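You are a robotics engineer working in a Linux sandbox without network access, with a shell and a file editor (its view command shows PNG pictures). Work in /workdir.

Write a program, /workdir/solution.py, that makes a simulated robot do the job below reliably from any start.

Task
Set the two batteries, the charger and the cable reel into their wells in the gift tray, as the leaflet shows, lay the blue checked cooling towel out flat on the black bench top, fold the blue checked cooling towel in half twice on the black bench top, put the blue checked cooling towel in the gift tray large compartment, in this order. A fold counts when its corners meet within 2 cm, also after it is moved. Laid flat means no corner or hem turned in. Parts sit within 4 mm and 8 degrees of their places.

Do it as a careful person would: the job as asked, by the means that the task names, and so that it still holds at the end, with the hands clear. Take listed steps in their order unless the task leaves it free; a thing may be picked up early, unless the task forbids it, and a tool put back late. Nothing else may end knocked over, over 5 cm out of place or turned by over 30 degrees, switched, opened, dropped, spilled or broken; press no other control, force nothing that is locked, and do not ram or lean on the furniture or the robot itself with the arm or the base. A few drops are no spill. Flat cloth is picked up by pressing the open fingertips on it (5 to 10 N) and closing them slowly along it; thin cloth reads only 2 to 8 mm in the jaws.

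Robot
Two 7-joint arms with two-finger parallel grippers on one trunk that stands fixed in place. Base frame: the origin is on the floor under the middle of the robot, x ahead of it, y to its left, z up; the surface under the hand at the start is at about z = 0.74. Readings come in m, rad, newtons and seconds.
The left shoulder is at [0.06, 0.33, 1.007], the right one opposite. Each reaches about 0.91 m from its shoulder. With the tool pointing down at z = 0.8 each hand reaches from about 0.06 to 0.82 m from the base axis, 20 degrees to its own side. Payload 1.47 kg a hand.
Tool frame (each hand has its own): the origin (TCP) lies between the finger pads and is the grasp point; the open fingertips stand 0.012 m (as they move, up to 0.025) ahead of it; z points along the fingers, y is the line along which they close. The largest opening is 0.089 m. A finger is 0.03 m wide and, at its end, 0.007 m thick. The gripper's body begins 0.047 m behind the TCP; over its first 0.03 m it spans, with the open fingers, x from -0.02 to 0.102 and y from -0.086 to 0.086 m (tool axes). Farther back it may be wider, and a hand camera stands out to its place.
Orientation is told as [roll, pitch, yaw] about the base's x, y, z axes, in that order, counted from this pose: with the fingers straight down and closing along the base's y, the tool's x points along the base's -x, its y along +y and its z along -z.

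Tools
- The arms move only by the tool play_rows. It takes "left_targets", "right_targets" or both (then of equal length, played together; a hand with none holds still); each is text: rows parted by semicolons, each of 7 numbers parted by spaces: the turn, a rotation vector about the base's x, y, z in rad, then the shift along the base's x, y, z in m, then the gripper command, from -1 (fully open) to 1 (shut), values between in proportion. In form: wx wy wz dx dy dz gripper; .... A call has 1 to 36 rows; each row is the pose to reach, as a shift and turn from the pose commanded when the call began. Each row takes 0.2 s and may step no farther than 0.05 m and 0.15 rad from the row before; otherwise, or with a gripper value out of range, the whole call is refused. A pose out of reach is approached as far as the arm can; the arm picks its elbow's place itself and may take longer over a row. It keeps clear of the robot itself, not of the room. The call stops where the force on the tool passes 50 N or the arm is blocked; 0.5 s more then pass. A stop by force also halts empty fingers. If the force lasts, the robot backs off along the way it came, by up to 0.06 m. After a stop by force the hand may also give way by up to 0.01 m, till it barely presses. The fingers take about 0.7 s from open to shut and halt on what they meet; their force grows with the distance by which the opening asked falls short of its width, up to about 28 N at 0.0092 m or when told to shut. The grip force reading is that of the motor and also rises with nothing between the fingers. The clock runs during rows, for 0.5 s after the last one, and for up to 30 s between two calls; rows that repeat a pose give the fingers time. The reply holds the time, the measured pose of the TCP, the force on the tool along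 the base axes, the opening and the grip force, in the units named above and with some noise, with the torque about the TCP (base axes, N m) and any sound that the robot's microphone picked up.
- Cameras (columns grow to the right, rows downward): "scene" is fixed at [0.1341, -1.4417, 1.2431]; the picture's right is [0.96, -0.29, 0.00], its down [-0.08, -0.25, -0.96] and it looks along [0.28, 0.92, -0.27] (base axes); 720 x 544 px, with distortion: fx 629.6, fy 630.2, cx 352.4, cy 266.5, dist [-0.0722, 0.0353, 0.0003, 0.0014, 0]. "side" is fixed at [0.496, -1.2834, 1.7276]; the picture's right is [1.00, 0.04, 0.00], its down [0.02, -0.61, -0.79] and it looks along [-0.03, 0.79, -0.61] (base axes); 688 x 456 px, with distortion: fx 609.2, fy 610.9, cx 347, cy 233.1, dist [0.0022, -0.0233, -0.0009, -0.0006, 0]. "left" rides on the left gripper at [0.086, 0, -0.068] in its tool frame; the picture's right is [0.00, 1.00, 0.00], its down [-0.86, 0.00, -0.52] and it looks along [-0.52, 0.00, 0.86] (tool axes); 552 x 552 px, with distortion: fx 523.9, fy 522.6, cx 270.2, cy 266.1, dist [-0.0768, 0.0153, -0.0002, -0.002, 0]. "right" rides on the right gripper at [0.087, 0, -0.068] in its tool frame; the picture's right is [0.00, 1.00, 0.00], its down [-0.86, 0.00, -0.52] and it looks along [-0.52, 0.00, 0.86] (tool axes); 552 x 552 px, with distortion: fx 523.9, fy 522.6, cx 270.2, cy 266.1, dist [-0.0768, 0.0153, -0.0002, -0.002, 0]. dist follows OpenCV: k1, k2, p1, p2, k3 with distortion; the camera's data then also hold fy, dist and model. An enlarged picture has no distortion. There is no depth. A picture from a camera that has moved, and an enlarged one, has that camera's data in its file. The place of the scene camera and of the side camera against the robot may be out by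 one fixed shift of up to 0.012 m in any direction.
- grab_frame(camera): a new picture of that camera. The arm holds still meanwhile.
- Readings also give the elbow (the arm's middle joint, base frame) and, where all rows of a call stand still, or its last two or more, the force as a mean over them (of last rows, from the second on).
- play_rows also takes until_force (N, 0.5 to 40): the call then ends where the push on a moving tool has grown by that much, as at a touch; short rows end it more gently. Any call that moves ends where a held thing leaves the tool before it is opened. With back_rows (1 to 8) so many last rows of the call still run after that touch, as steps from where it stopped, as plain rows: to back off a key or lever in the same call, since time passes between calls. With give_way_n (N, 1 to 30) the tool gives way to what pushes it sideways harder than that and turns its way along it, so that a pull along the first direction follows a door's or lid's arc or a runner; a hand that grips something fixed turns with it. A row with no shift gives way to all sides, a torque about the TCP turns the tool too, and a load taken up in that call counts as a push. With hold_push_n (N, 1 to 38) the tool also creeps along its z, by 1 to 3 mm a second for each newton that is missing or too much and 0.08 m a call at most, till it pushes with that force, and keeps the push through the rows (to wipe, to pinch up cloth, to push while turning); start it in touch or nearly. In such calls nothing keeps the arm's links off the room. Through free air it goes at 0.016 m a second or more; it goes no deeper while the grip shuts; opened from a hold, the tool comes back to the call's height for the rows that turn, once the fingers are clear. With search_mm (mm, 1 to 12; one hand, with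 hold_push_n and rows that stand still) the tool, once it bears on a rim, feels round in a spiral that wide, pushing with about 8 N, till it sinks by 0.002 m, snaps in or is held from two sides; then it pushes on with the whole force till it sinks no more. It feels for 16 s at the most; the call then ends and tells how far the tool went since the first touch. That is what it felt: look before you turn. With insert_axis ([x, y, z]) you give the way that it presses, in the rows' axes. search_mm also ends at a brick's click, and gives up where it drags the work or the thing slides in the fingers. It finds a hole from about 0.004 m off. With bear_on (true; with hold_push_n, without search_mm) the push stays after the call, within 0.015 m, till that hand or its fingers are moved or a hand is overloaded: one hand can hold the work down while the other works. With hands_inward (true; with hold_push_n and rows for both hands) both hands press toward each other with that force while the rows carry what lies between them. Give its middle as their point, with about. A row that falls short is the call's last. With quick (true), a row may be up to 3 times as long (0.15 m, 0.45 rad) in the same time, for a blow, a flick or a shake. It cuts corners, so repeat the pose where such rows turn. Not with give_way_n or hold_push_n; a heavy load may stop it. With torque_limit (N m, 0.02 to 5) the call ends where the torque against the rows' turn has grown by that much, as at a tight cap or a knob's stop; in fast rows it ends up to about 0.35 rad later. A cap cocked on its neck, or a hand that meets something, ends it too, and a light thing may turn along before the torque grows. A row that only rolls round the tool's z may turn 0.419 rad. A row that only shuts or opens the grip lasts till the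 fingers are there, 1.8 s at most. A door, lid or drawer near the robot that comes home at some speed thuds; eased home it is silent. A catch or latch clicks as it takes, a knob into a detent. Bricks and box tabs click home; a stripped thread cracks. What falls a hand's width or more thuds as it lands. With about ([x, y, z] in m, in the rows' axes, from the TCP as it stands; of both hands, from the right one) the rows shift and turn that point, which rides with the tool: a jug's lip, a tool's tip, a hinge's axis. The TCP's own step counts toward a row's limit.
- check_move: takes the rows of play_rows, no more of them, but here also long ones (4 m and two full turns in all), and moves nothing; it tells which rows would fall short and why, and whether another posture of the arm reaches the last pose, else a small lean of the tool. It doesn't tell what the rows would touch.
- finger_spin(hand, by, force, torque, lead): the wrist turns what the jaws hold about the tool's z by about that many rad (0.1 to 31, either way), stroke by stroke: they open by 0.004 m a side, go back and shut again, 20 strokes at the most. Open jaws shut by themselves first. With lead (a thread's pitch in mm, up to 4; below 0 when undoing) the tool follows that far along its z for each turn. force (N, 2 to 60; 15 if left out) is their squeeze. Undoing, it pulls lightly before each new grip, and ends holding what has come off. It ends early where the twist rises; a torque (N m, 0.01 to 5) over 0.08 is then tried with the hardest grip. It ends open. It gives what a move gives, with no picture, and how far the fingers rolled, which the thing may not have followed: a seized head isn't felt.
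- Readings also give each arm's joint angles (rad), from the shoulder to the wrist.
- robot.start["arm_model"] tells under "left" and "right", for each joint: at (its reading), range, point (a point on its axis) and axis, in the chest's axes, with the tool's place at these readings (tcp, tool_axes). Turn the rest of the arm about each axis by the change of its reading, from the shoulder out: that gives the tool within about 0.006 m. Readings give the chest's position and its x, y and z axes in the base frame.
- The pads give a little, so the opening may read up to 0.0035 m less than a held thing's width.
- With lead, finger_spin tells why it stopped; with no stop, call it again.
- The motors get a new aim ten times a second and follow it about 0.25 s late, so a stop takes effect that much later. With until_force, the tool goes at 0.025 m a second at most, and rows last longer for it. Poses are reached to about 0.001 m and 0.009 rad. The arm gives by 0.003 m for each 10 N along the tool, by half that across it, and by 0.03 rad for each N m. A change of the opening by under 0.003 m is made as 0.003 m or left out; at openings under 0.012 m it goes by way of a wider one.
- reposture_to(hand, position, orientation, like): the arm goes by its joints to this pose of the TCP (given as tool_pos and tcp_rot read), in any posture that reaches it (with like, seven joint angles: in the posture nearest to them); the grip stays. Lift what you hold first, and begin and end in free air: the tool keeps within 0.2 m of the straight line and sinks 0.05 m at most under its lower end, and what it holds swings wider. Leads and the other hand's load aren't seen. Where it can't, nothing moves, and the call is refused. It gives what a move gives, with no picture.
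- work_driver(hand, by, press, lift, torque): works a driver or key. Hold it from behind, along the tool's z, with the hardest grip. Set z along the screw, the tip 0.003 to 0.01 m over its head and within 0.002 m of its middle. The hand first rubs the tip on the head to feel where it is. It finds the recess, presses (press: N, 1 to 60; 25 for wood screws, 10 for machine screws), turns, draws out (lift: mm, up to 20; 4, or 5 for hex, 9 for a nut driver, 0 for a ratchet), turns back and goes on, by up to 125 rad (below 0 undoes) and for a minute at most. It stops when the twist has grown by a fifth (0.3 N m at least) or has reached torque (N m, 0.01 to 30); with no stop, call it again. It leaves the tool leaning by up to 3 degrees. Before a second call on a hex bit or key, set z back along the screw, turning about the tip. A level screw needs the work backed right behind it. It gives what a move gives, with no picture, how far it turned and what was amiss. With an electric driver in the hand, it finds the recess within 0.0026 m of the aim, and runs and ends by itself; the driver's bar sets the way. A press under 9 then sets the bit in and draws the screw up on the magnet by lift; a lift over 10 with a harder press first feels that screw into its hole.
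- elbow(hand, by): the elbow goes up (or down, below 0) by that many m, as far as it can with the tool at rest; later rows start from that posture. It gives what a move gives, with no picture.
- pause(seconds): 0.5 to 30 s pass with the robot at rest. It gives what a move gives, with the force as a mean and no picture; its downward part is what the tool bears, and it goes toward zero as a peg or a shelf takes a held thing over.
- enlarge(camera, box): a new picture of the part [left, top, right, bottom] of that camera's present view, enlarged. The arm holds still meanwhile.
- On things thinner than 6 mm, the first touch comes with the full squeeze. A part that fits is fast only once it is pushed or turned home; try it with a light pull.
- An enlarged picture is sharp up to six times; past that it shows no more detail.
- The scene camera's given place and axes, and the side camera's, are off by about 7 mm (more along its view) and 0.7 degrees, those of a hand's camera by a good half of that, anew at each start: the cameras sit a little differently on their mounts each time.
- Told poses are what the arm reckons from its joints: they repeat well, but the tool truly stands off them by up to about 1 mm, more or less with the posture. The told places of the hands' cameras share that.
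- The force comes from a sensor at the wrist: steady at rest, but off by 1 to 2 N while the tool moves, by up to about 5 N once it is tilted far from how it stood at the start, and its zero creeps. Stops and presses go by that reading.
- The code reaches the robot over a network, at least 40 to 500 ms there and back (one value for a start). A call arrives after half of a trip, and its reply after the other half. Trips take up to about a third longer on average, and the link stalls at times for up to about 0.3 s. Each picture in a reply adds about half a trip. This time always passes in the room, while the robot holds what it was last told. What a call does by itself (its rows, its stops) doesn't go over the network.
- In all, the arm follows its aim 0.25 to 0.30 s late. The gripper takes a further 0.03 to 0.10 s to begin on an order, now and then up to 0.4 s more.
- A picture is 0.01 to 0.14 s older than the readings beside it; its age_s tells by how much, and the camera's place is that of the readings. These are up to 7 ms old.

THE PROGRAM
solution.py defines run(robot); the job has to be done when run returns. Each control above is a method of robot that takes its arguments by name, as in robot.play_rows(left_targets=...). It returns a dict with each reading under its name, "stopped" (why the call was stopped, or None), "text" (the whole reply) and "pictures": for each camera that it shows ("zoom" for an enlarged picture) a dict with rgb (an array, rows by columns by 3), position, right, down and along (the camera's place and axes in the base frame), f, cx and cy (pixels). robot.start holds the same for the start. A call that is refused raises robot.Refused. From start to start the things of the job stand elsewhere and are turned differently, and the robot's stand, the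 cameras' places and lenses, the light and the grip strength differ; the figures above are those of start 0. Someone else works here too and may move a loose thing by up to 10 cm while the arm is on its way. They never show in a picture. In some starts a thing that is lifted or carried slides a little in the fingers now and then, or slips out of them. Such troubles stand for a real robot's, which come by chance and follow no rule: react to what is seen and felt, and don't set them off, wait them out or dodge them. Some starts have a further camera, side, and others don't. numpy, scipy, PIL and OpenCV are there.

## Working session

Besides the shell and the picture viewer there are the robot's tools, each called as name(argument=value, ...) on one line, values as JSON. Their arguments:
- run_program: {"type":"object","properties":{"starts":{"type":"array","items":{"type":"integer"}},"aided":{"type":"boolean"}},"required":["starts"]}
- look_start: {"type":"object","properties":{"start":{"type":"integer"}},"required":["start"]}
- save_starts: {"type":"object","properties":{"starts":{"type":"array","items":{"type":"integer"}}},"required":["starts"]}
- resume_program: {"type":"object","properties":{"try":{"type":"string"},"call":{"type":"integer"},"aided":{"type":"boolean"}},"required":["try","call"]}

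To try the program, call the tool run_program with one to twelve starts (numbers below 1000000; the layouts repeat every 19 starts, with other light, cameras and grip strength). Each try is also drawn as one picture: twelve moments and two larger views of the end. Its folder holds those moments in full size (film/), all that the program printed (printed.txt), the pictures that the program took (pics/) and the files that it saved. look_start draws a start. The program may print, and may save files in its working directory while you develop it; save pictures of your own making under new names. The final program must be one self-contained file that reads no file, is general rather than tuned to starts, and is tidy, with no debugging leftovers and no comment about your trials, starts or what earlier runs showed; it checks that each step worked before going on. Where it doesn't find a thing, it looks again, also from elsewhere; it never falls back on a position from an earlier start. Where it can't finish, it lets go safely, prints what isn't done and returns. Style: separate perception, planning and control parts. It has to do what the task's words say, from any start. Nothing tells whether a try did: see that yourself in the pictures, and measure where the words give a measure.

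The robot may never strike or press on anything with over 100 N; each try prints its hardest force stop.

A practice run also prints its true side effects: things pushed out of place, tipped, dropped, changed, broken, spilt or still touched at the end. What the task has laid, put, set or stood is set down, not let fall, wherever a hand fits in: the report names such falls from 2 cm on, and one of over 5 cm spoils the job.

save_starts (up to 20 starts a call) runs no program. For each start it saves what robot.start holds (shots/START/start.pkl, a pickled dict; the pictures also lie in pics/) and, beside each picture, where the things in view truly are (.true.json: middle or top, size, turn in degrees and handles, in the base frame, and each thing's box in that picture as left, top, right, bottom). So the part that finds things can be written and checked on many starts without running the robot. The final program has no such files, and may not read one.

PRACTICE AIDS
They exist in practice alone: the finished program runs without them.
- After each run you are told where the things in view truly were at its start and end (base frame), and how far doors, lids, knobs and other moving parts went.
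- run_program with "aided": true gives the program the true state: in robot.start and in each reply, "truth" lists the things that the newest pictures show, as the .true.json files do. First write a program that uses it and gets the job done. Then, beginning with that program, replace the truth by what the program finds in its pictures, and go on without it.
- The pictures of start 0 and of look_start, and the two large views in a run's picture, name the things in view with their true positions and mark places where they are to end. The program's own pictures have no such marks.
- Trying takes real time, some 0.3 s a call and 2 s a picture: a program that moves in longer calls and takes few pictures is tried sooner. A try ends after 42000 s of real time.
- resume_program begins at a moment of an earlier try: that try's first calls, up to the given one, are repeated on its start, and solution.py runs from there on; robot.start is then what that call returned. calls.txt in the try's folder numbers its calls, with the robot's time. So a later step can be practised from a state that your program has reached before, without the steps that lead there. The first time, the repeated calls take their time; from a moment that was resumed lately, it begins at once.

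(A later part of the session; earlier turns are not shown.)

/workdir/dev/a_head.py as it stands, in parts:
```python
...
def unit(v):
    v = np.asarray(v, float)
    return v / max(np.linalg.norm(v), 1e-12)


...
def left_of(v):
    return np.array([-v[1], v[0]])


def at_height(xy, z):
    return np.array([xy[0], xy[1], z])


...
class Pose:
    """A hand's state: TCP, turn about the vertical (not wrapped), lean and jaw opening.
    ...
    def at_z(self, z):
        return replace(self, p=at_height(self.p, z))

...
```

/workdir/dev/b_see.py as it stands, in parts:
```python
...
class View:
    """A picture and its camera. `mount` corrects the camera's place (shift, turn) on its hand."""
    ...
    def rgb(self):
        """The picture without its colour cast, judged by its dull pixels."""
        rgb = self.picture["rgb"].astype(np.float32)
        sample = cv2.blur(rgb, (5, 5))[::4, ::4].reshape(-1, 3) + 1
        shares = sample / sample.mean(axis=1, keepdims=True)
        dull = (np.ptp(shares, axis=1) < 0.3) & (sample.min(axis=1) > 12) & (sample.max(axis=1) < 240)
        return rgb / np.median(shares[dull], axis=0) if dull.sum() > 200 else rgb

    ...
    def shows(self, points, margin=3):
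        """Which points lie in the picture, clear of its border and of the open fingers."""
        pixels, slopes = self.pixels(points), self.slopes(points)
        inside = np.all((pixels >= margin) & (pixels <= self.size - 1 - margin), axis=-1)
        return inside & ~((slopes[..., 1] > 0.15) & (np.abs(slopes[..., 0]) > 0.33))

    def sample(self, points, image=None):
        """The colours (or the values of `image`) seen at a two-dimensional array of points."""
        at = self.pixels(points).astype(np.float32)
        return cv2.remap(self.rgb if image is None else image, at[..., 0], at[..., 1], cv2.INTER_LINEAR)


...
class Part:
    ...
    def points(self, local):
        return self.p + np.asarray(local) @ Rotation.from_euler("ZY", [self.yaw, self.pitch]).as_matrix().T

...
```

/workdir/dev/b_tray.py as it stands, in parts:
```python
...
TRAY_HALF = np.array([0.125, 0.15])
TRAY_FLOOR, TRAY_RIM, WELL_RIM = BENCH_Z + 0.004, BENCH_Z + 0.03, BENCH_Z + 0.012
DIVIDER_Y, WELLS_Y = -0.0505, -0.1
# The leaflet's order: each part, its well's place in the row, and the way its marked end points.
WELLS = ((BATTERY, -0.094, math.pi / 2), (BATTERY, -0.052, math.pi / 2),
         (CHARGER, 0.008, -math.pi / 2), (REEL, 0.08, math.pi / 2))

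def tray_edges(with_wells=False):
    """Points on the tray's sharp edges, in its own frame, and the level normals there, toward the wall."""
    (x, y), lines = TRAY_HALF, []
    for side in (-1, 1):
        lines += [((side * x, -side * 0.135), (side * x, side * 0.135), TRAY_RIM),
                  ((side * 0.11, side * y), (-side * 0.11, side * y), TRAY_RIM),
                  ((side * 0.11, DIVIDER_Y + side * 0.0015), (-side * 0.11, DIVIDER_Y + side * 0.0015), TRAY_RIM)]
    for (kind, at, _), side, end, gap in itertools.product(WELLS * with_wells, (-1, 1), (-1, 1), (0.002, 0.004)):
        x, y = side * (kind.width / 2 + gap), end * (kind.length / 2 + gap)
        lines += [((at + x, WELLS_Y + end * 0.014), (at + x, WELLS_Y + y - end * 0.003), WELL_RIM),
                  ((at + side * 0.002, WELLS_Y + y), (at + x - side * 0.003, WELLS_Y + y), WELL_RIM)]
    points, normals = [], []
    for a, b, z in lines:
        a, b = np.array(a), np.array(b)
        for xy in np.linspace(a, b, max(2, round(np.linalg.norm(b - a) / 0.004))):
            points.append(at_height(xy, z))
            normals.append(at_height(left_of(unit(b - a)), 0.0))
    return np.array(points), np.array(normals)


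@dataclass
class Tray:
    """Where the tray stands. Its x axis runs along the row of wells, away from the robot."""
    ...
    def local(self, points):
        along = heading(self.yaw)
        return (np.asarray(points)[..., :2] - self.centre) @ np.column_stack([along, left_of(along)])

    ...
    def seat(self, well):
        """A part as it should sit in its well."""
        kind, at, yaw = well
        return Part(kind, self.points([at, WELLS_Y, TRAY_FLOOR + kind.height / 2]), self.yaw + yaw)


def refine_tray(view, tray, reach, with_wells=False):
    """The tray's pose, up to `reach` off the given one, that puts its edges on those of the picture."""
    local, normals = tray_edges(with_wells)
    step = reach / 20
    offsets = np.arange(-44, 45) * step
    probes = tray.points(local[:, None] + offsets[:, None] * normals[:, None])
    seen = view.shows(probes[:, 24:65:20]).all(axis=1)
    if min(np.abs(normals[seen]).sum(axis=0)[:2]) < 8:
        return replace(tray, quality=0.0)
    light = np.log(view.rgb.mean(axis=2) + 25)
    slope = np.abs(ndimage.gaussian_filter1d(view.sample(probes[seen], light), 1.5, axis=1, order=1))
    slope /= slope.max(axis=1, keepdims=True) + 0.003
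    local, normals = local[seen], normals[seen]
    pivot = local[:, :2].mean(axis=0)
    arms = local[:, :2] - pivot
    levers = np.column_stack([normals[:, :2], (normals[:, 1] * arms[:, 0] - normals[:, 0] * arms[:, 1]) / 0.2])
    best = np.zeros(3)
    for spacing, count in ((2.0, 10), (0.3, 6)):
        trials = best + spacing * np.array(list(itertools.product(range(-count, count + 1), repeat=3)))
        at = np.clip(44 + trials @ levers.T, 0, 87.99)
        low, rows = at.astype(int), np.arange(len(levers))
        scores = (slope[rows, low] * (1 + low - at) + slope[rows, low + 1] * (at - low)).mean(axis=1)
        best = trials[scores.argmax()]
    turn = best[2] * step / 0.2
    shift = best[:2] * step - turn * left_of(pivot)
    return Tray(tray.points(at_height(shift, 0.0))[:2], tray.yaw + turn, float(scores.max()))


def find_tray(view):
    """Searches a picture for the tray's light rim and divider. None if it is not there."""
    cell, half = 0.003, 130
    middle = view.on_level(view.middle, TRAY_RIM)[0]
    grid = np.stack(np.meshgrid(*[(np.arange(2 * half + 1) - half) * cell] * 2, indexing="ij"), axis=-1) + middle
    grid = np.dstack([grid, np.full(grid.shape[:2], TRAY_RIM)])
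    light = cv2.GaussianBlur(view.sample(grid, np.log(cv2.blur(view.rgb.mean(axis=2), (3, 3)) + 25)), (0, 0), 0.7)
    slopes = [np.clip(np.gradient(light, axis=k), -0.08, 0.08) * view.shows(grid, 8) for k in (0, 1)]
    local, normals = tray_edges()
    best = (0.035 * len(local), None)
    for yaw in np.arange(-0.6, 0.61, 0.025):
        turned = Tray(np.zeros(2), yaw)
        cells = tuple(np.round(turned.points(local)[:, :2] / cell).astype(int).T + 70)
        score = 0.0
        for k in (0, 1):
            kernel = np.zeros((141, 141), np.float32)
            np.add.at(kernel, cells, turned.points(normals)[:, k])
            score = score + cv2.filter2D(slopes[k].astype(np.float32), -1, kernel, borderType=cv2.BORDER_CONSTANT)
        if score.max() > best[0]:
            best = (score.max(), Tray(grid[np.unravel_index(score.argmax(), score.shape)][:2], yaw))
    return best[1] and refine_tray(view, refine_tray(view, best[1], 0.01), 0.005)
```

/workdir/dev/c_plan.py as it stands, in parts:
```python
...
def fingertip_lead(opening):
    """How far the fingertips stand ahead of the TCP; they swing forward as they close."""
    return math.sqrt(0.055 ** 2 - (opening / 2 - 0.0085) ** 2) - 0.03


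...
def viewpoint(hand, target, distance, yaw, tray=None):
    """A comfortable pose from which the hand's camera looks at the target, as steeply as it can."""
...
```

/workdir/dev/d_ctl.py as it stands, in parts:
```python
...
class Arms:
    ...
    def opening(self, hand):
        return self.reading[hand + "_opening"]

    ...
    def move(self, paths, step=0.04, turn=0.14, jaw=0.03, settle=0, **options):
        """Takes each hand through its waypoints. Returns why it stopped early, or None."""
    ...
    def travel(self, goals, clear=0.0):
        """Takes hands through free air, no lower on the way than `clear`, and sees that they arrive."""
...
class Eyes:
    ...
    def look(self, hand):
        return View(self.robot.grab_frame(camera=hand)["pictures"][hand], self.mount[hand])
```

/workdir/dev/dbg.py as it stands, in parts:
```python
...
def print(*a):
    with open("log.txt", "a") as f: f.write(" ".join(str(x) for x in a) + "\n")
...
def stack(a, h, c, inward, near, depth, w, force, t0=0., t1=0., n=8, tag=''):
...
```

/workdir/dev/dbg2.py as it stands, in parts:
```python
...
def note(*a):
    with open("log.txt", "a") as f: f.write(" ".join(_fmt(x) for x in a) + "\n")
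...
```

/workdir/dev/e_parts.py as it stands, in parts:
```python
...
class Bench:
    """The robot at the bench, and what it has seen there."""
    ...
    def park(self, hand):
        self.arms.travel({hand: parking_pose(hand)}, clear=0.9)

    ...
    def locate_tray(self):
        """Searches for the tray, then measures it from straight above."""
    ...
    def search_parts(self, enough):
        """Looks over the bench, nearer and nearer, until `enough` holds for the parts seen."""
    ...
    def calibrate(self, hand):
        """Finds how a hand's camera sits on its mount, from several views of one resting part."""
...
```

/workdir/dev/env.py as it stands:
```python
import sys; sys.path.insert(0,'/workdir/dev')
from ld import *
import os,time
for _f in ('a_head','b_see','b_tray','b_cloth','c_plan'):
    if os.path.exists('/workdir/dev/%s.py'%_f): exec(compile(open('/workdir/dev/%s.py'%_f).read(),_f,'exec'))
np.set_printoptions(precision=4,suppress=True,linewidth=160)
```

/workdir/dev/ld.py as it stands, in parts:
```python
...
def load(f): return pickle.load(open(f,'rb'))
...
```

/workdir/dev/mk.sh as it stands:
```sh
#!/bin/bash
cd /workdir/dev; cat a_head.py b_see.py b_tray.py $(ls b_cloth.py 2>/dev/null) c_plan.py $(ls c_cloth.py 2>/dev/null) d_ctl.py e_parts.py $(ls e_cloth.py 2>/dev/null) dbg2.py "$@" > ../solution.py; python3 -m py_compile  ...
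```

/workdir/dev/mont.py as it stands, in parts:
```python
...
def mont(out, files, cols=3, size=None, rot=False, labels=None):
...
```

View /workdir/v/a.jpg

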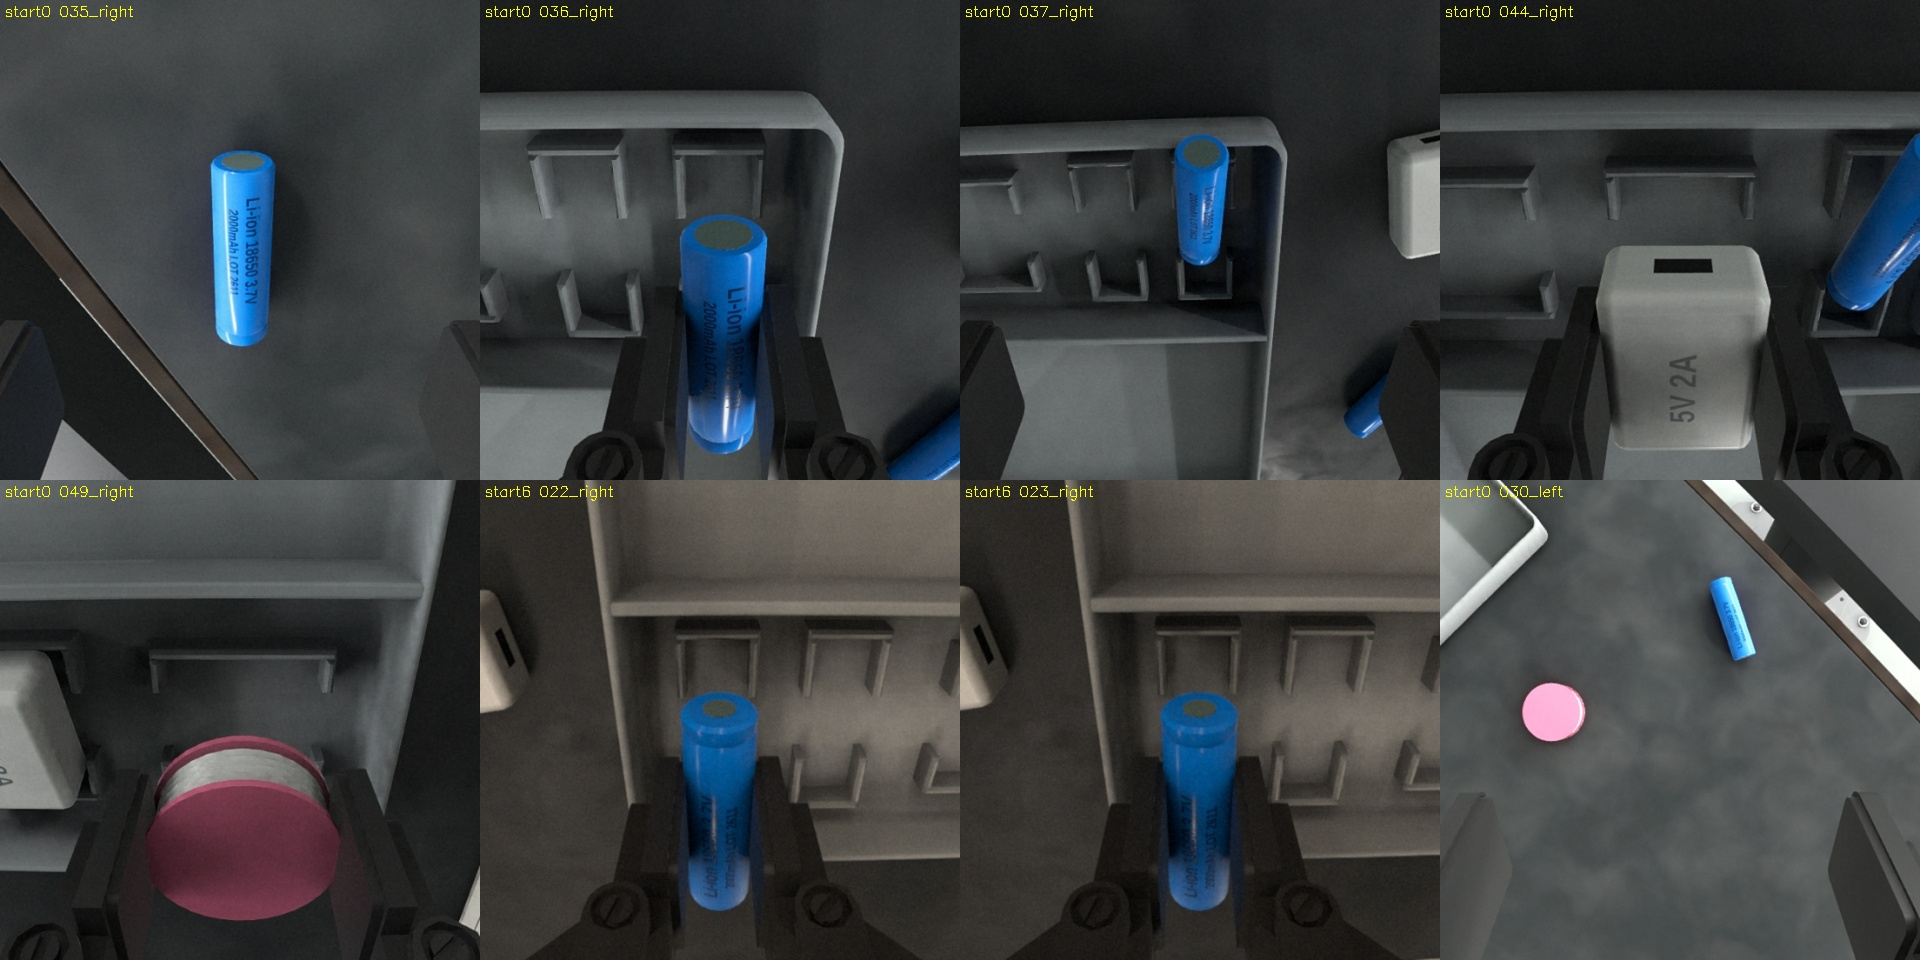

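```bash
cd /workdir/dev && cat > x2.py <<'E'
def run(robot):
    b = Bench(robot); a = b.arms
    b.park("left"); b.locate_tray()
    b.search_parts(lambda parts: len(parts) >= 4); b.calibrate("right"); b.locate_tray()
    t = b.tray; note('tray', t.centre, t.yaw)
    for x in (-0.073, 0.044):
        for yaw in (-math.pi / 2, -1.5 * math.pi):
            a.travel({"right": viewpoint("right", t.points([x, -0.0995, 0.756]), 0.2, yaw)}, clear=0.86); b.eyes.look("right")
    for w, dy in ((WELLS[0], 0), (WELLS[1], 0), (WELLS[1], 0.001), (WELLS[1], -0.001), (WELLS[2], 0), (WELLS[3], 0)):
        s = t.seat(w); o = w[0].width
        p = Pose(s.p + [0, dy, 0], -math.pi / 2, opening=o)
        a.travel({"right": p.at_z(0.81)}); b.eyes.look("right")
        a.move({"right": p.at_z(0.79)}); a.move({"right": p.at_z(0.762)}, step=0.003, until_force=3.5)
        note(w[0].name, dy, a.opening("right"), "tip z %.4f" % (a.pose["right"].p[2] - fingertip_lead(o)), a.reading["right_wrist_torque"])
        a.move({"right": p.at_z(0.81)})
    for o in (0.018, 0.046):
        p = Pose(t.points([0, 0.05, 0.8]), -math.pi / 2, opening=o)
        a.travel({"right": p}); a.move({"right": p.at_z(0.78)}); a.move({"right": p.at_z(0.76)}, step=0.003, until_force=3.5)
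        note("floor", o, "tip z %.4f" % (a.pose["right"].p[2] - fingertip_lead(o)))
        a.move({"right": p.at_z(0.81)})
E
./mk.sh x2.py
```

```text
(no output)
```

run_program(starts=[3], aided=true)

```text
start 3: the program ran to its end; ended at 151 s after 80 calls; force stops 0; side effects: none; picture: runs/022_start3/film.png
truly, at the start (base frame, m): gift battery middle [0.286, -0.175, 0.749], turned 32.0 degrees; gift battery middle [0.322, -0.037, 0.749], turned 176.0 degrees; charger middle [0.314, -0.354, 0.751], turned 91.0 degrees; cable reel middle [0.31, 0.077, 0.749], turned -21.0 degrees; blue checked cooling towel middle [0.591, 0.446, 0.757], its own corners [[0.529, 0.506, 0.741], [0.492, 0.44, 0.741], [0.719, 0.453, 0.742], [0.753, 0.472, 0.741]], 29% lying open; black bench top top [0.62, 0.13, 0.74], turned 90.0 degrees; gift tray large compartment top [0.51, -0.141, 0.744], turned -90.0 degrees; gift tray middle [0.51, -0.19, 0.755], turned -90.0 degrees; leaflet middle [0.849, -0.127, 0.873], turned -93.0 degrees
truly, at the end (base frame, m): gift battery middle [0.286, -0.175, 0.749], turned 32.0 degrees; gift battery middle [0.322, -0.037, 0.749], turned 176.0 degrees; charger middle [0.314, -0.354, 0.751], turned 91.0 degrees; cable reel middle [0.31, 0.077, 0.749], turned -21.0 degrees; blue checked cooling towel middle [0.591, 0.446, 0.757], its own corners [[0.529, 0.506, 0.741], [0.492, 0.44, 0.741], [0.719, 0.453, 0.742], [0.753, 0.472, 0.741]], 29% lying open; black bench top top [0.62, 0.13, 0.74], turned 90.0 degrees; gift tray large compartment top [0.51, -0.141, 0.744], turned -90.0 degrees; gift tray middle [0.51, -0.19, 0.755], turned -90.0 degrees; leaflet middle [0.849, -0.127, 0.873], turned -93.0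 degrees
```

```bash
cd /workdir && cat runs/022_start3/log.txt; ls runs/022_start3 | grep snap | tail -11 | head -5
```

```text
< locate_tray snap 2 t 17 real 13 None
mount cable reel [ 1.327  1.37   3.515 -4.61   1.095  0.615] [0.27  0.201 0.176 0.18  0.36  0.206 0.177]
< calibrate snap 11 t 55 real 43 None
< locate_tray snap 13 t 62 real 49 None
tray [ 0.511 -0.189] 0.002
battery 0 0.017 tip z 0.7554 (-0.030 0.030 0.000)
battery 0 0.017 tip z 0.7553 (0.000 0.020 0.000)
battery 0.001 0.017 tip z 0.7553 (0.030 0.060 0.000)
battery -0.001 0.017 tip z 0.7553 (0.030 0.020 0.000)
charger 0 0.036 tip z 0.7553 (0.040 0.030 0.000)
cable reel 0 0.046 tip z 0.7553 (-0.040 -0.030 0.000)
floor 0.018 tip z 0.7442
floor 0.046 tip z 0.7444
snap_012_right.pkl
snap_013_right.pkl
snap_014_right.pkl
snap_015_right.pkl
snap_016_right.pkl
```

```bash
cd /workdir/dev && cat > t5.py <<'E'
from env import *
t=Tray(np.array([0.511,-0.189]),0.002)
ims=[]
for n in (13,14,15,16):
    p=load('/workdir/runs/022_start3/snap_%03d_right.pkl'%n); v=View(p,p['mount'])
    t1=refine_tray(v,t,.004); print(n,(t1.centre-t.centre)*1000,t1.yaw,t1.quality)
    xc=-0.073 if n<15 else .044
    X,Y=np.meshgrid(xc-np.arange(-.07,.07,.0002),-.1-np.arange(-.056,.056,.0002),indexing='ij')
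    im=v.sample(t1.points(np.stack([X,Y,X*0+.755],-1))); im=np.clip(im/np.percentile(im,99)*240,0,255)[...,::-1].astype(np.uint8).copy()
    for kind,at,_ in WELLS:
        for g in (.0015,.004):
            a=((.056-kind.length/2-g-.0005)/.0002,(xc+.07-at-kind.width/2-g)/.0002); b=((.056+kind.length/2+g-.0005)/.0002,(xc+.07-at+kind.width/2+g)/.0002)
            for c in ((a[0],a[1]),(a[0],b[1]),(b[0],a[1]),(b[0],b[1])): cv2.drawMarker(im,(round(c[0]),round(c[1])),(0,0,255),0,14)
    ims.append(im)
mont('/workdir/v/a.jpg',ims[::3],2)
E
python3 t5.py
```

```text
13 [-0.2176 -1.2004] 0.002 0.5365850346900989
14 [-0.4012  0.6192] 0.002 0.5836468687961628
15 [-1.7776 -1.2036] 0.002 0.5264142812420036
16 [-1.5992 -0.4032] 0.002 0.5250573573097334
```

View /workdir/v/a.jpg

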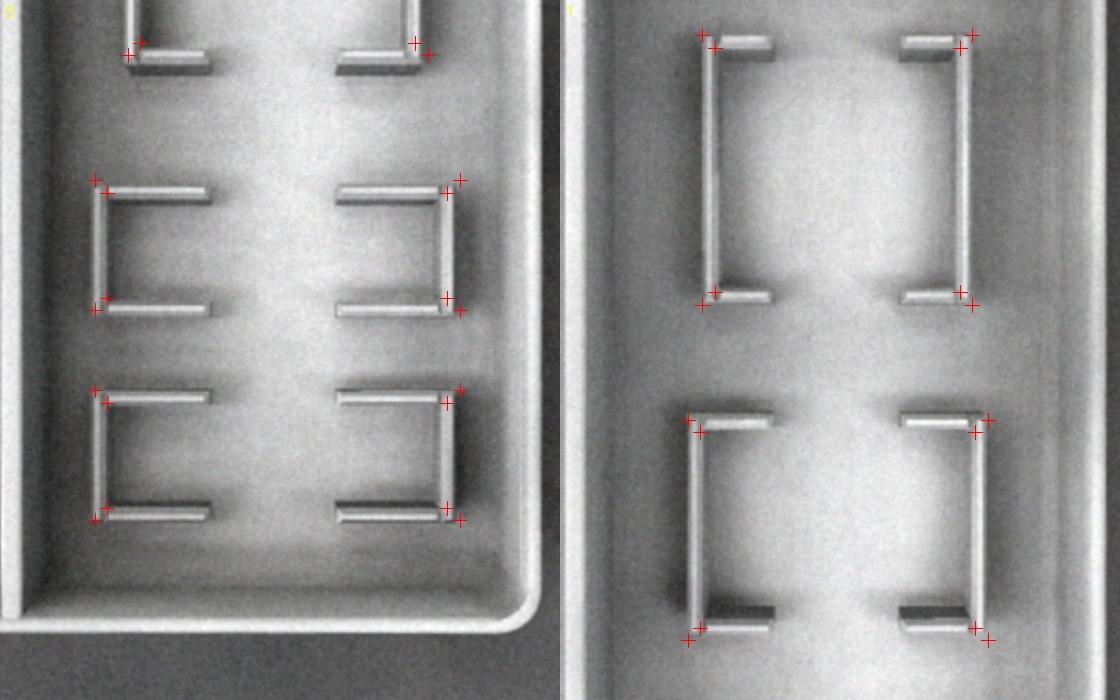

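```bash
cd /workdir/dev && python3 - <<'E'
from env import *
ims=[]
for f,box in (('022_start3/snap_018_right',(130,110,420,400)),('022_start3/snap_021_right',(130,110,420,400)),('021_start0/snap_036_right',(130,100,420,390))):
    im=load('/workdir/runs/%s.pkl'%f)['rgb'][box[1]:box[3],box[0]:box[2],::-1].astype(float)
    ims.append(np.clip(im/np.percentile(im[...,2],99)*230,0,255).astype(np.uint8))
mont('/workdir/v/a.jpg',ims,3,600)
E
```

```text
(no output)
```

View /workdir/v/a.jpg

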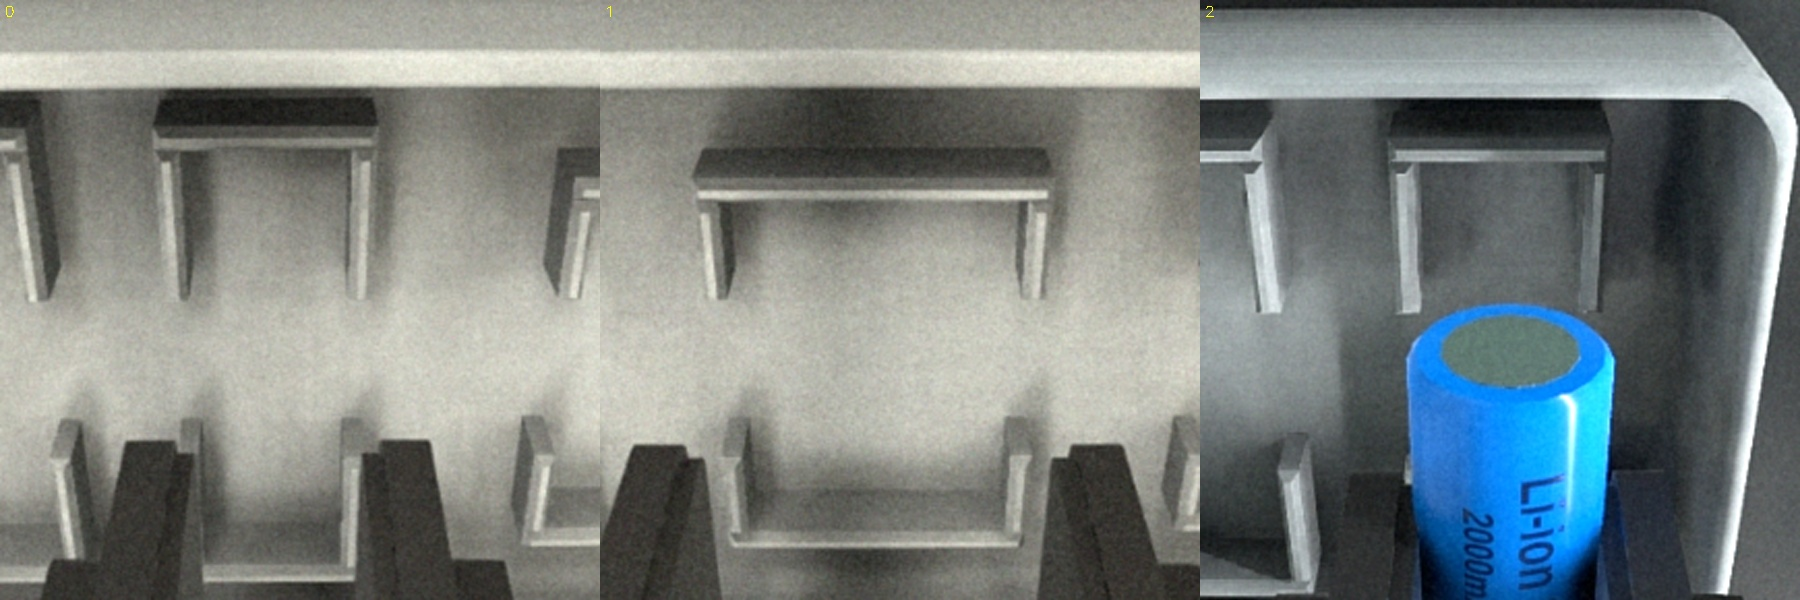

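```bash
cd /workdir/dev && python3 - <<'E'
s=open('b_tray.py').read()
s=s.replace("BENCH_Z + 0.012\nDIVIDER_Y, WELLS_Y = -0.0505, -0.1","BENCH_Z + 0.015\nDIVIDER_Y, WELLS_Y = -0.0505, -0.0995")
i=s.index("def tray_edges"); j=s.index("@dataclass")
s=s[:i]+'''def edge_points(lines):
    """Points along level lines (from, to, height) and the level normals to their left."""
    points, normals = [], []
    for a, b, z in lines:
        a, b = np.array(a), np.array(b)
        for xy in np.linspace(a, b, max(2, round(np.linalg.norm(b - a) / 0.004))):
            points.append(at_height(xy, z))
            normals.append(at_height(left_of(unit(b - a)), 0.0))
    return np.array(points), np.array(normals)


def rim_lines(inset=0.0):
    """The rim's edges in the tray's own frame, with the wall to their left."""
    x, y = TRAY_HALF - inset
    return [line for s in (-1, 1) for line in (((s * x, -s * 0.135), (s * x, s * 0.135), TRAY_RIM),
                                               ((s * 0.11, s * y), (-s * 0.11, s * y), TRAY_RIM))]


def divider_lines():
    return [((s * 0.11, DIVIDER_Y + s * 0.0015), (-s * 0.11, DIVIDER_Y + s * 0.0015), TRAY_RIM) for s in (-1, 1)]


def well_lines():
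    """The edges of the chamfered brackets that form the wells."""
    lines = []
    profile = ((0.001, WELL_RIM - 0.001), (0.0019, WELL_RIM), (0.0031, WELL_RIM), (0.004, WELL_RIM - 0.001))
    for (kind, at, _), side, end, (gap, z) in itertools.product(WELLS, (-1, 1), (-1, 1), profile):
        x, y = side * (kind.width / 2 + gap), end * (kind.length / 2 + gap)
        lines += [((at + x, WELLS_Y + end * 0.015), (at + x, WELLS_Y + end * (kind.length / 2 - 0.002)), z),
                  ((at + side * 0.002, WELLS_Y + y), (at + side * (kind.width / 2 - 0.001), WELLS_Y + y), z)]
    return lines


TRAY_OUTLINE = edge_points(rim_lines() + divider_lines())
TRAY_DETAIL = edge_points(rim_lines() + rim_lines(0.003) + divider_lines() + well_lines())


'''+s[j:]
s=s.replace("def refine_tray(view, tray, reach, with_wells=False):","def refine_tray(view, tray, reach, edges=TRAY_OUTLINE):").replace("tray_edges(with_wells)","edges").replace("local, normals = tray_edges()","local, normals = TRAY_OUTLINE")
open('b_tray.py','w').write(s)
E
cat > t6.py <<'E'
from env import *
for run,t,ns in (('022_start3',Tray(np.array([0.511,-0.189]),0.002),range(12,23)),('021_start6',Tray(np.array([0.51,-0.19]),0.),(19,22,23,24,25,28,29)),('021_start0',Tray(np.array([0.46,-0.29]),0.),(33,36,37,40,41,44,45,46,49,50))):
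  for n in ns:
    p=load('/workdir/runs/%s/snap_%03d_right.pkl'%(run,n)); v=View(p,p['mount']); t0=time.time()
    tr=[x for x in p['truth'] if x['name']=='gift tray']
    if tr: t=Tray(np.array(tr[0]['centre'][:2]),0.)
    o=[]
    for d in ((0,0),(.003,-.003)):
        t1=refine_tray(v,replace(t,centre=t.centre+d),.005,TRAY_DETAIL); o.append('%s %.3f q%.2f'%(((t1.points([0,-.1,0])-t.points([0,-.1,0]))[:2]*1000).round(1),t1.yaw,t1.quality))
    t1=refine_tray(v,replace(t,centre=t.centre+(.012,.015)),.005,TRAY_DETAIL)
    print(run[-1],n,'%.1f'%p['pose']['right']['yaw'],*o,'off q%.2f'%t1.quality,'%.1fs'%((time.time()-t0)/3))
E
python3 t6.py
```

```text
3 12 -3.1 [1.  0.7] 0.002 q0.55 [1.1 0.7] 0.003 q0.53 off q0.24 0.3s
3 13 -1.6 [0.8 0.5] 0.000 q0.46 [0.8 0.5] 0.000 q0.45 off q0.26 0.1s
3 14 -4.7 [0.7 0.5] 0.000 q0.50 [0.7 0.7] 0.002 q0.49 off q0.27 0.1s
3 15 -1.6 [2.5 0.3] 0.003 q0.44 [2.6 0.2] 0.004 q0.43 off q0.22 0.1s
3 16 -4.7 [2.7 0.8] 0.002 q0.47 [2.7 0.8] 0.002 q0.46 off q0.26 0.1s
3 17 -1.6 [0.7 1. ] -0.001 q0.42 [0.6 0.8] -0.003 q0.42 off q0.22 0.1s
3 18 -1.6 [0.9 1.4] 0.005 q0.42 [0.9 1.5] 0.005 q0.40 off q0.23 0.1s
3 19 -1.6 [-0.3  1.3] 0.004 q0.43 [0.7 1.4] 0.005 q0.41 off q0.22 0.1s
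3 20 -1.6 [0.9 1.6] 0.004 q0.44 [0.9 1.5] 0.003 q0.42 off q0.23 0.1s
3 21 -1.6 [2.6 1.3] 0.002 q0.44 [-0.1  1.3] 0.002 q0.45 off q0.23 0.1s
3 22 -1.6 [2.5 1. ] 0.000 q0.48 [2.5 1. ] 0.000 q0.46 off q0.24 0.1s
6 19 -3.1 [ 0.  -0.2] 0.000 q0.55 [ 0.  -0.3] 0.000 q0.53 off q0.28 0.3s
6 22 -1.6 [1. 0.] 0.000 q0.41 [ 1.1 -0.1] -0.002 q0.42 off q0.24 0.1s
6 23 -1.6 [ 1.2 -0.2] -0.000 q0.43 [ 1.2 -0. ] -0.000 q0.42 off q0.23 0.1s
6 24 -1.6 [ 0.9 -0.4] -0.004 q0.42 [ 1.  -0.3] 0.000 q0.42 off q0.24 0.1s
6 25 -1.6 [ 0.7 -0.7] -0.005 q0.43 [ 0.8 -0.5] -0.002 q0.41 off q0.23 0.1s
6 28 -1.6 [ 1.3 -0.3] 0.000 q0.41 [ 1.3 -0.3] 0.000 q0.41 off q0.21 0.1s
6 29 -1.6 [ 1.1 -0.8] -0.002 q0.41 [ 1.2 -0.5] -0.000 q0.42 off q0.24 0.1s
0 33 -3.1 [-0.5 -0.3] 0.000 q0.48 [-0.5 -0.3] 0.000 q0.48 off q0.26 0.2s
0 36 -4.7 [-0.9  0. ] -0.002 q0.32 [-1.  -0.4] -0.007 q0.30 off q0.24 0.1s
0 37 -4.7 [-0.3 -1. ] -0.000 q0.38 [-0.3  0. ] -0.000 q0.38 off q0.23 0.1s
0 40 -4.7 [-0.2  0.1] -0.006 q0.32 [-0.4  0.1] -0.007 q0.31 off q0.25 0.1s
0 41 -4.8 [-1.1 -0.2] -0.005 q0.34 [ 0.  -0.6] 0.008 q0.33 off q0.26 0.1s
0 44 -4.7 [-1.   0.2] -0.003 q0.32 [0.5 0. ] 0.000 q0.30 off q0.27 0.1s
0 45 -4.9 [ 0.5 -0.7] 0.000 q0.29 [-0.7 -2.2] -0.027 q0.30 off q0.24 0.1s
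0 46 -4.7 [-0.3 -0.4] -0.001 q0.32 [-0.3 -0.4] -0.001 q0.32 off q0.25 0.1s
0 49 -1.6 [-1.2 -0.3] 0.000 q0.37 [-1.2 -0.1] -0.002 q0.36 off q0.23 0.1s
0 50 -1.6 [-1.  -0.2] 0.000 q0.38 [-1.  -0.3] 0.000 q0.36 off q0.24 0.1s
```

```bash
cd /workdir/dev && python3 - <<'E'
s=open('b_tray.py').read()
i=s.index("def well_lines"); j=s.index("TRAY_OUTLINE =")
s=s[:i]+'''def well_lines():
    """The edges of the chamfered brackets that form the wells, with the wall to their left."""
    lines = []
    profile = ((0.0015, TRAY_FLOOR), (0.0015, WELL_RIM - 0.001), (0.0006, WELL_RIM))
    for (kind, at, _), side, end, face, (half, z) in itertools.product(WELLS, *[(-1, 1)] * 3, profile):
        x, y = side * (kind.width / 2 + 0.0025 + face * half), end * (kind.length / 2 + 0.0025 + face * half)
        long_side = [(at + x, WELLS_Y + end * 0.016), (at + x, WELLS_Y + end * (kind.length / 2 - 0.002))]
        short_side = [(at + side * (kind.width / 2 - 0.002), WELLS_Y + y), (at + side * 0.002, WELLS_Y + y)]
        lines += [(*ends[::side * end * face], z) for ends in (long_side, short_side)]
    return lines


'''+s[j:]
s=s.replace('''    seen = view.shows(probes[:, 24:65:20]).all(axis=1)
''','''    hidden = (local[:, 2] == TRAY_FLOOR) & (np.sum((tray.local(view.centre) - local[:, :2]) * normals[:, :2], axis=1) > 0)
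    seen = view.shows(probes[:, 24:65:20]).all(axis=1) & ~hidden
''')
s=s.replace("view.sample(probes[seen], light), 1.5,","view.sample(probes[seen], light), max(1.0, 0.00025 / step),")
s=s.replace("    slope /= slope.max(axis=1, keepdims=True) + 0.003\n","    slope = np.sqrt(slope / (slope.max(axis=1, keepdims=True) + 0.003))\n")
open('b_tray.py','w').write(s)
E
python3 t6.py
```

```text
3 12 -3.1 [0.8 0.8] 0.000 q0.69 [1.  0.8] 0.002 q0.68 off q0.42 0.4s
3 13 -1.6 [0.7 0.5] 0.000 q0.58 [0.7 0.5] 0.000 q0.57 off q0.44 0.2s
3 14 -4.7 [0.5 0.5] 0.000 q0.61 [0.5 0.5] 0.000 q0.61 off q0.45 0.2s
3 15 -1.6 [-0.3  0.3] 0.003 q0.57 [2.6 0.3] 0.003 q0.56 off q0.40 0.2s
3 16 -4.7 [0.1 0.8] 0.002 q0.58 [-0.   0.8] 0.002 q0.56 off q0.44 0.1s
3 17 -1.6 [0.7 1.2] -0.000 q0.56 [0.7 1.2] -0.001 q0.55 off q0.39 0.1s
3 18 -1.6 [0.8 1.5] 0.002 q0.56 [0.8 1.5] 0.002 q0.55 off q0.41 0.1s
3 19 -1.6 [0.8 1.4] 0.004 q0.57 [-0.2  1.4] 0.001 q0.56 off q0.41 0.1s
3 20 -1.6 [0.9 1.6] 0.002 q0.57 [1.  1.5] 0.000 q0.55 off q0.41 0.1s
3 21 -1.6 [1.3 1.3] 0.002 q0.58 [0.1 1.3] 0.001 q0.58 off q0.41 0.1s
3 22 -1.6 [2.5 1. ] 0.000 q0.58 [2.5 1. ] 0.000 q0.57 off q0.42 0.1s
6 19 -3.1 [ 0.  -0.2] 0.000 q0.68 [ 0.  -0.2] 0.000 q0.67 off q0.47 0.4s
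6 22 -1.6 [0.8 0.1] -0.002 q0.54 [0.9 0.1] -0.002 q0.55 off q0.42 0.1s
6 23 -1.6 [1.2 0. ] 0.000 q0.55 [ 1. -0.] -0.002 q0.55 off q0.41 0.1s
6 24 -1.6 [1. 0.] 0.000 q0.56 [1. 0.] 0.000 q0.56 off q0.40 0.1s
6 25 -1.6 [ 0.6 -0.4] -0.005 q0.54 [ 0.8 -0.2] -0.002 q0.54 off q0.40 0.1s
6 28 -1.6 [ 1.1 -0.4] -0.003 q0.54 [1.5 0. ] 0.002 q0.55 off q0.40 0.1s
6 29 -1.6 [ 1.1 -0.5] -0.002 q0.55 [ 1.  -0.3] 0.000 q0.56 off q0.41 0.1s
0 33 -3.1 [-0.5 -0.2] 0.000 q0.61 [-0.5 -0.2] 0.000 q0.61 off q0.44 0.3s
0 36 -4.7 [-0.9 -0.1] -0.003 q0.44 [-0.9  1. ] 0.005 q0.44 off q0.38 0.1s
0 37 -4.7 [-0.3 -1. ] -0.000 q0.51 [-0.2 -0.4] 0.002 q0.51 off q0.42 0.1s
0 40 -4.7 [-0.   0.2] -0.013 q0.43 [0. 0.] 0.000 q0.44 off q0.43 0.1s
0 41 -4.8 [-1.  -1.5] -0.001 q0.47 [ 0.1 -0.7] 0.010 q0.46 off q0.45 0.1s
0 44 -4.7 [-1.  -0.2] 0.000 q0.45 [0.8 0. ] 0.000 q0.44 off q0.44 0.1s
0 45 -4.9 [ 0.5 -0.9] 0.001 q0.41 [ 0.4 -0.5] 0.005 q0.41 off q0.43 0.1s
0 46 -4.7 [ 0.5 -0.5] 0.000 q0.45 [ 0.5 -0.6] 0.001 q0.47 off q0.43 0.1s
0 49 -1.6 [-1.  -0.3] 0.003 q0.47 [-1.  -0.3] 0.000 q0.47 off q0.36 0.1s
0 50 -1.6 [-1.  -0.2] 0.000 q0.50 [-1.  -0.2] 0.000 q0.49 off q0.40 0.1s
```

```bash
cd /workdir/dev && cat > t7.py <<'E'
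from env import *
from scipy.signal import find_peaks
t=Tray(np.array([0.51,-0.19]),0.)
for n,w in ((17,0),(18,1),(21,2),(22,3)):
    p=load('/workdir/runs/022_start3/snap_%03d_right.pkl'%n); v=View(p,p['mount']); k,at,_=WELLS[w]
    L=np.log(v.rgb.mean(2)+25)
    print('cam',t.local(v.centre)-[at,WELLS_Y])
    for side in (-1,1):
        xs=at+side*(k.width/2+.0025)+np.arange(-.007,.007,.0001); X,Y=np.meshgrid(xs,WELLS_Y+np.arange(.017,k.length/2-.002,.0005),indexing='ij')
        g=ndimage.gaussian_filter1d(v.sample(t.points(np.stack([X,Y,X*0+.755],-1)),L).mean(1),1.5,order=1)*1000
        pk=find_peaks(np.abs(g),height=4)[0]; print(n,'x',side,*['%.1f(%+d)'%((xs[i]-at-side*k.width/2)*1000*side,g[i]*side) for i in pk])
    for side in (-1,1):
        ys=WELLS_Y+side*(k.length/2+.0025)+np.arange(-.009,.009,.0001); X,Y=np.meshgrid(at+np.arange(-.006,.006,.0005),ys,indexing='ij')
        g=ndimage.gaussian_filter1d(v.sample(t.points(np.stack([X,Y,X*0+.755],-1)),L).mean(0),1.5,order=1)*1000
        pk=find_peaks(np.abs(g),height=4)[0]; print(n,'y',side,*['%.1f(%+d)'%((ys[i]-WELLS_Y-side*k.length/2)*1000*side,g[i]*side) for i in pk])
E
python3 t7.py
```

```text
cam [0.0022 0.0852]
17 x -1 9.2(-13) 8.5(-11) 8.0(-10) 7.4(-10) 3.8(+13) 3.1(-55) 1.9(+44) 0.8(+58) -0.0(-32) -0.9(-6) -1.5(-7) -2.4(-10) -3.0(-13) -3.8(-5)
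17 x 1 -0.4(-9) 0.9(-36) 1.5(+68) 2.6(+37) 3.7(-50) 4.5(-9) 6.0(+6) 6.8(+10) 7.6(+4)
17 y -1 11.0(+6) 9.0(+10) 7.2(+9) 2.3(-70) 1.0(+10) -1.2(+25)
17 y 1 -1.4(-4) -0.4(-5) 0.8(-7) 2.6(-13) 3.2(+77) 4.4(-85) 5.1(+5) 6.0(-62) 7.6(-4) 8.2(+5) 8.6(-7) 9.2(+68) 10.4(+122)
cam [0.0025 0.0847]
18 x -1 6.6(+4) 3.9(-21) 3.0(-19) 2.0(+62) 0.9(+52) 0.1(-22) -1.6(-7) -2.8(-19) -4.1(-6)
18 x 1 -0.3(-5) 0.9(-37) 1.5(+51) 2.6(+25) 3.6(-45) 4.5(-13) 6.6(+17) 8.1(+4)
18 y -1 9.2(+7) 8.3(+8) 7.6(+6) 6.0(+4) 3.7(-4) 2.0(-82) 0.9(+19) -1.5(+24) -3.2(+4)
18 y 1 -5.4(-4) -2.9(-5) -1.8(-4) -0.6(-5) 0.5(-7) 1.9(-6) 2.7(-8) 3.5(+34) 4.5(-56) 6.1(-75) 7.8(+4) 8.6(-7) 9.4(+50) 10.6(+128)
cam [0.0024 0.0848]
21 x -1 3.4(+4) 2.7(-33) 1.6(+75) 0.3(+63) -1.0(-44) -1.9(-4) -2.9(-7) -4.1(-10)
21 x 1 0.1(-44) 1.1(+61) 2.4(+18) 3.5(-64) 4.2(+18) 6.1(+9) 7.5(+4)
21 y -1 8.2(+6) 7.0(+5) 6.3(+5) 3.2(-4) 1.9(-76) 0.7(+25) -1.4(+19)
21 y 1 -3.1(-6) -2.2(-5) -1.3(-5) -0.5(-7) 0.7(-7) 1.4(-6) 2.0(-5) 3.0(+47) 4.3(-61) 5.9(-49) 8.5(-9) 9.7(+29) 10.4(-7)
cam [0.0024 0.0849]
22 x -1 4.6(-4) 3.3(+4) 2.8(-23) 1.6(+72) 0.3(+66) -1.0(-41) -2.3(-9) -3.5(-8)
22 x 1 -0.2(-31) 1.1(+54) 2.3(+17) 3.4(-83) 4.1(+34) 5.0(+10)
22 y -1 11.2(+5) 9.4(+9) 5.6(+4) 2.2(-78) 1.0(+22) -1.3(+17)
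22 y 1 -2.2(-4) -1.3(-6) -0.1(-6) 1.3(-4) 2.2(-7) 3.0(+62) 4.1(-50) 5.8(-27) 7.3(-7) 8.3(-9) 9.9(+19) 10.6(-4) 11.0(+5)
```

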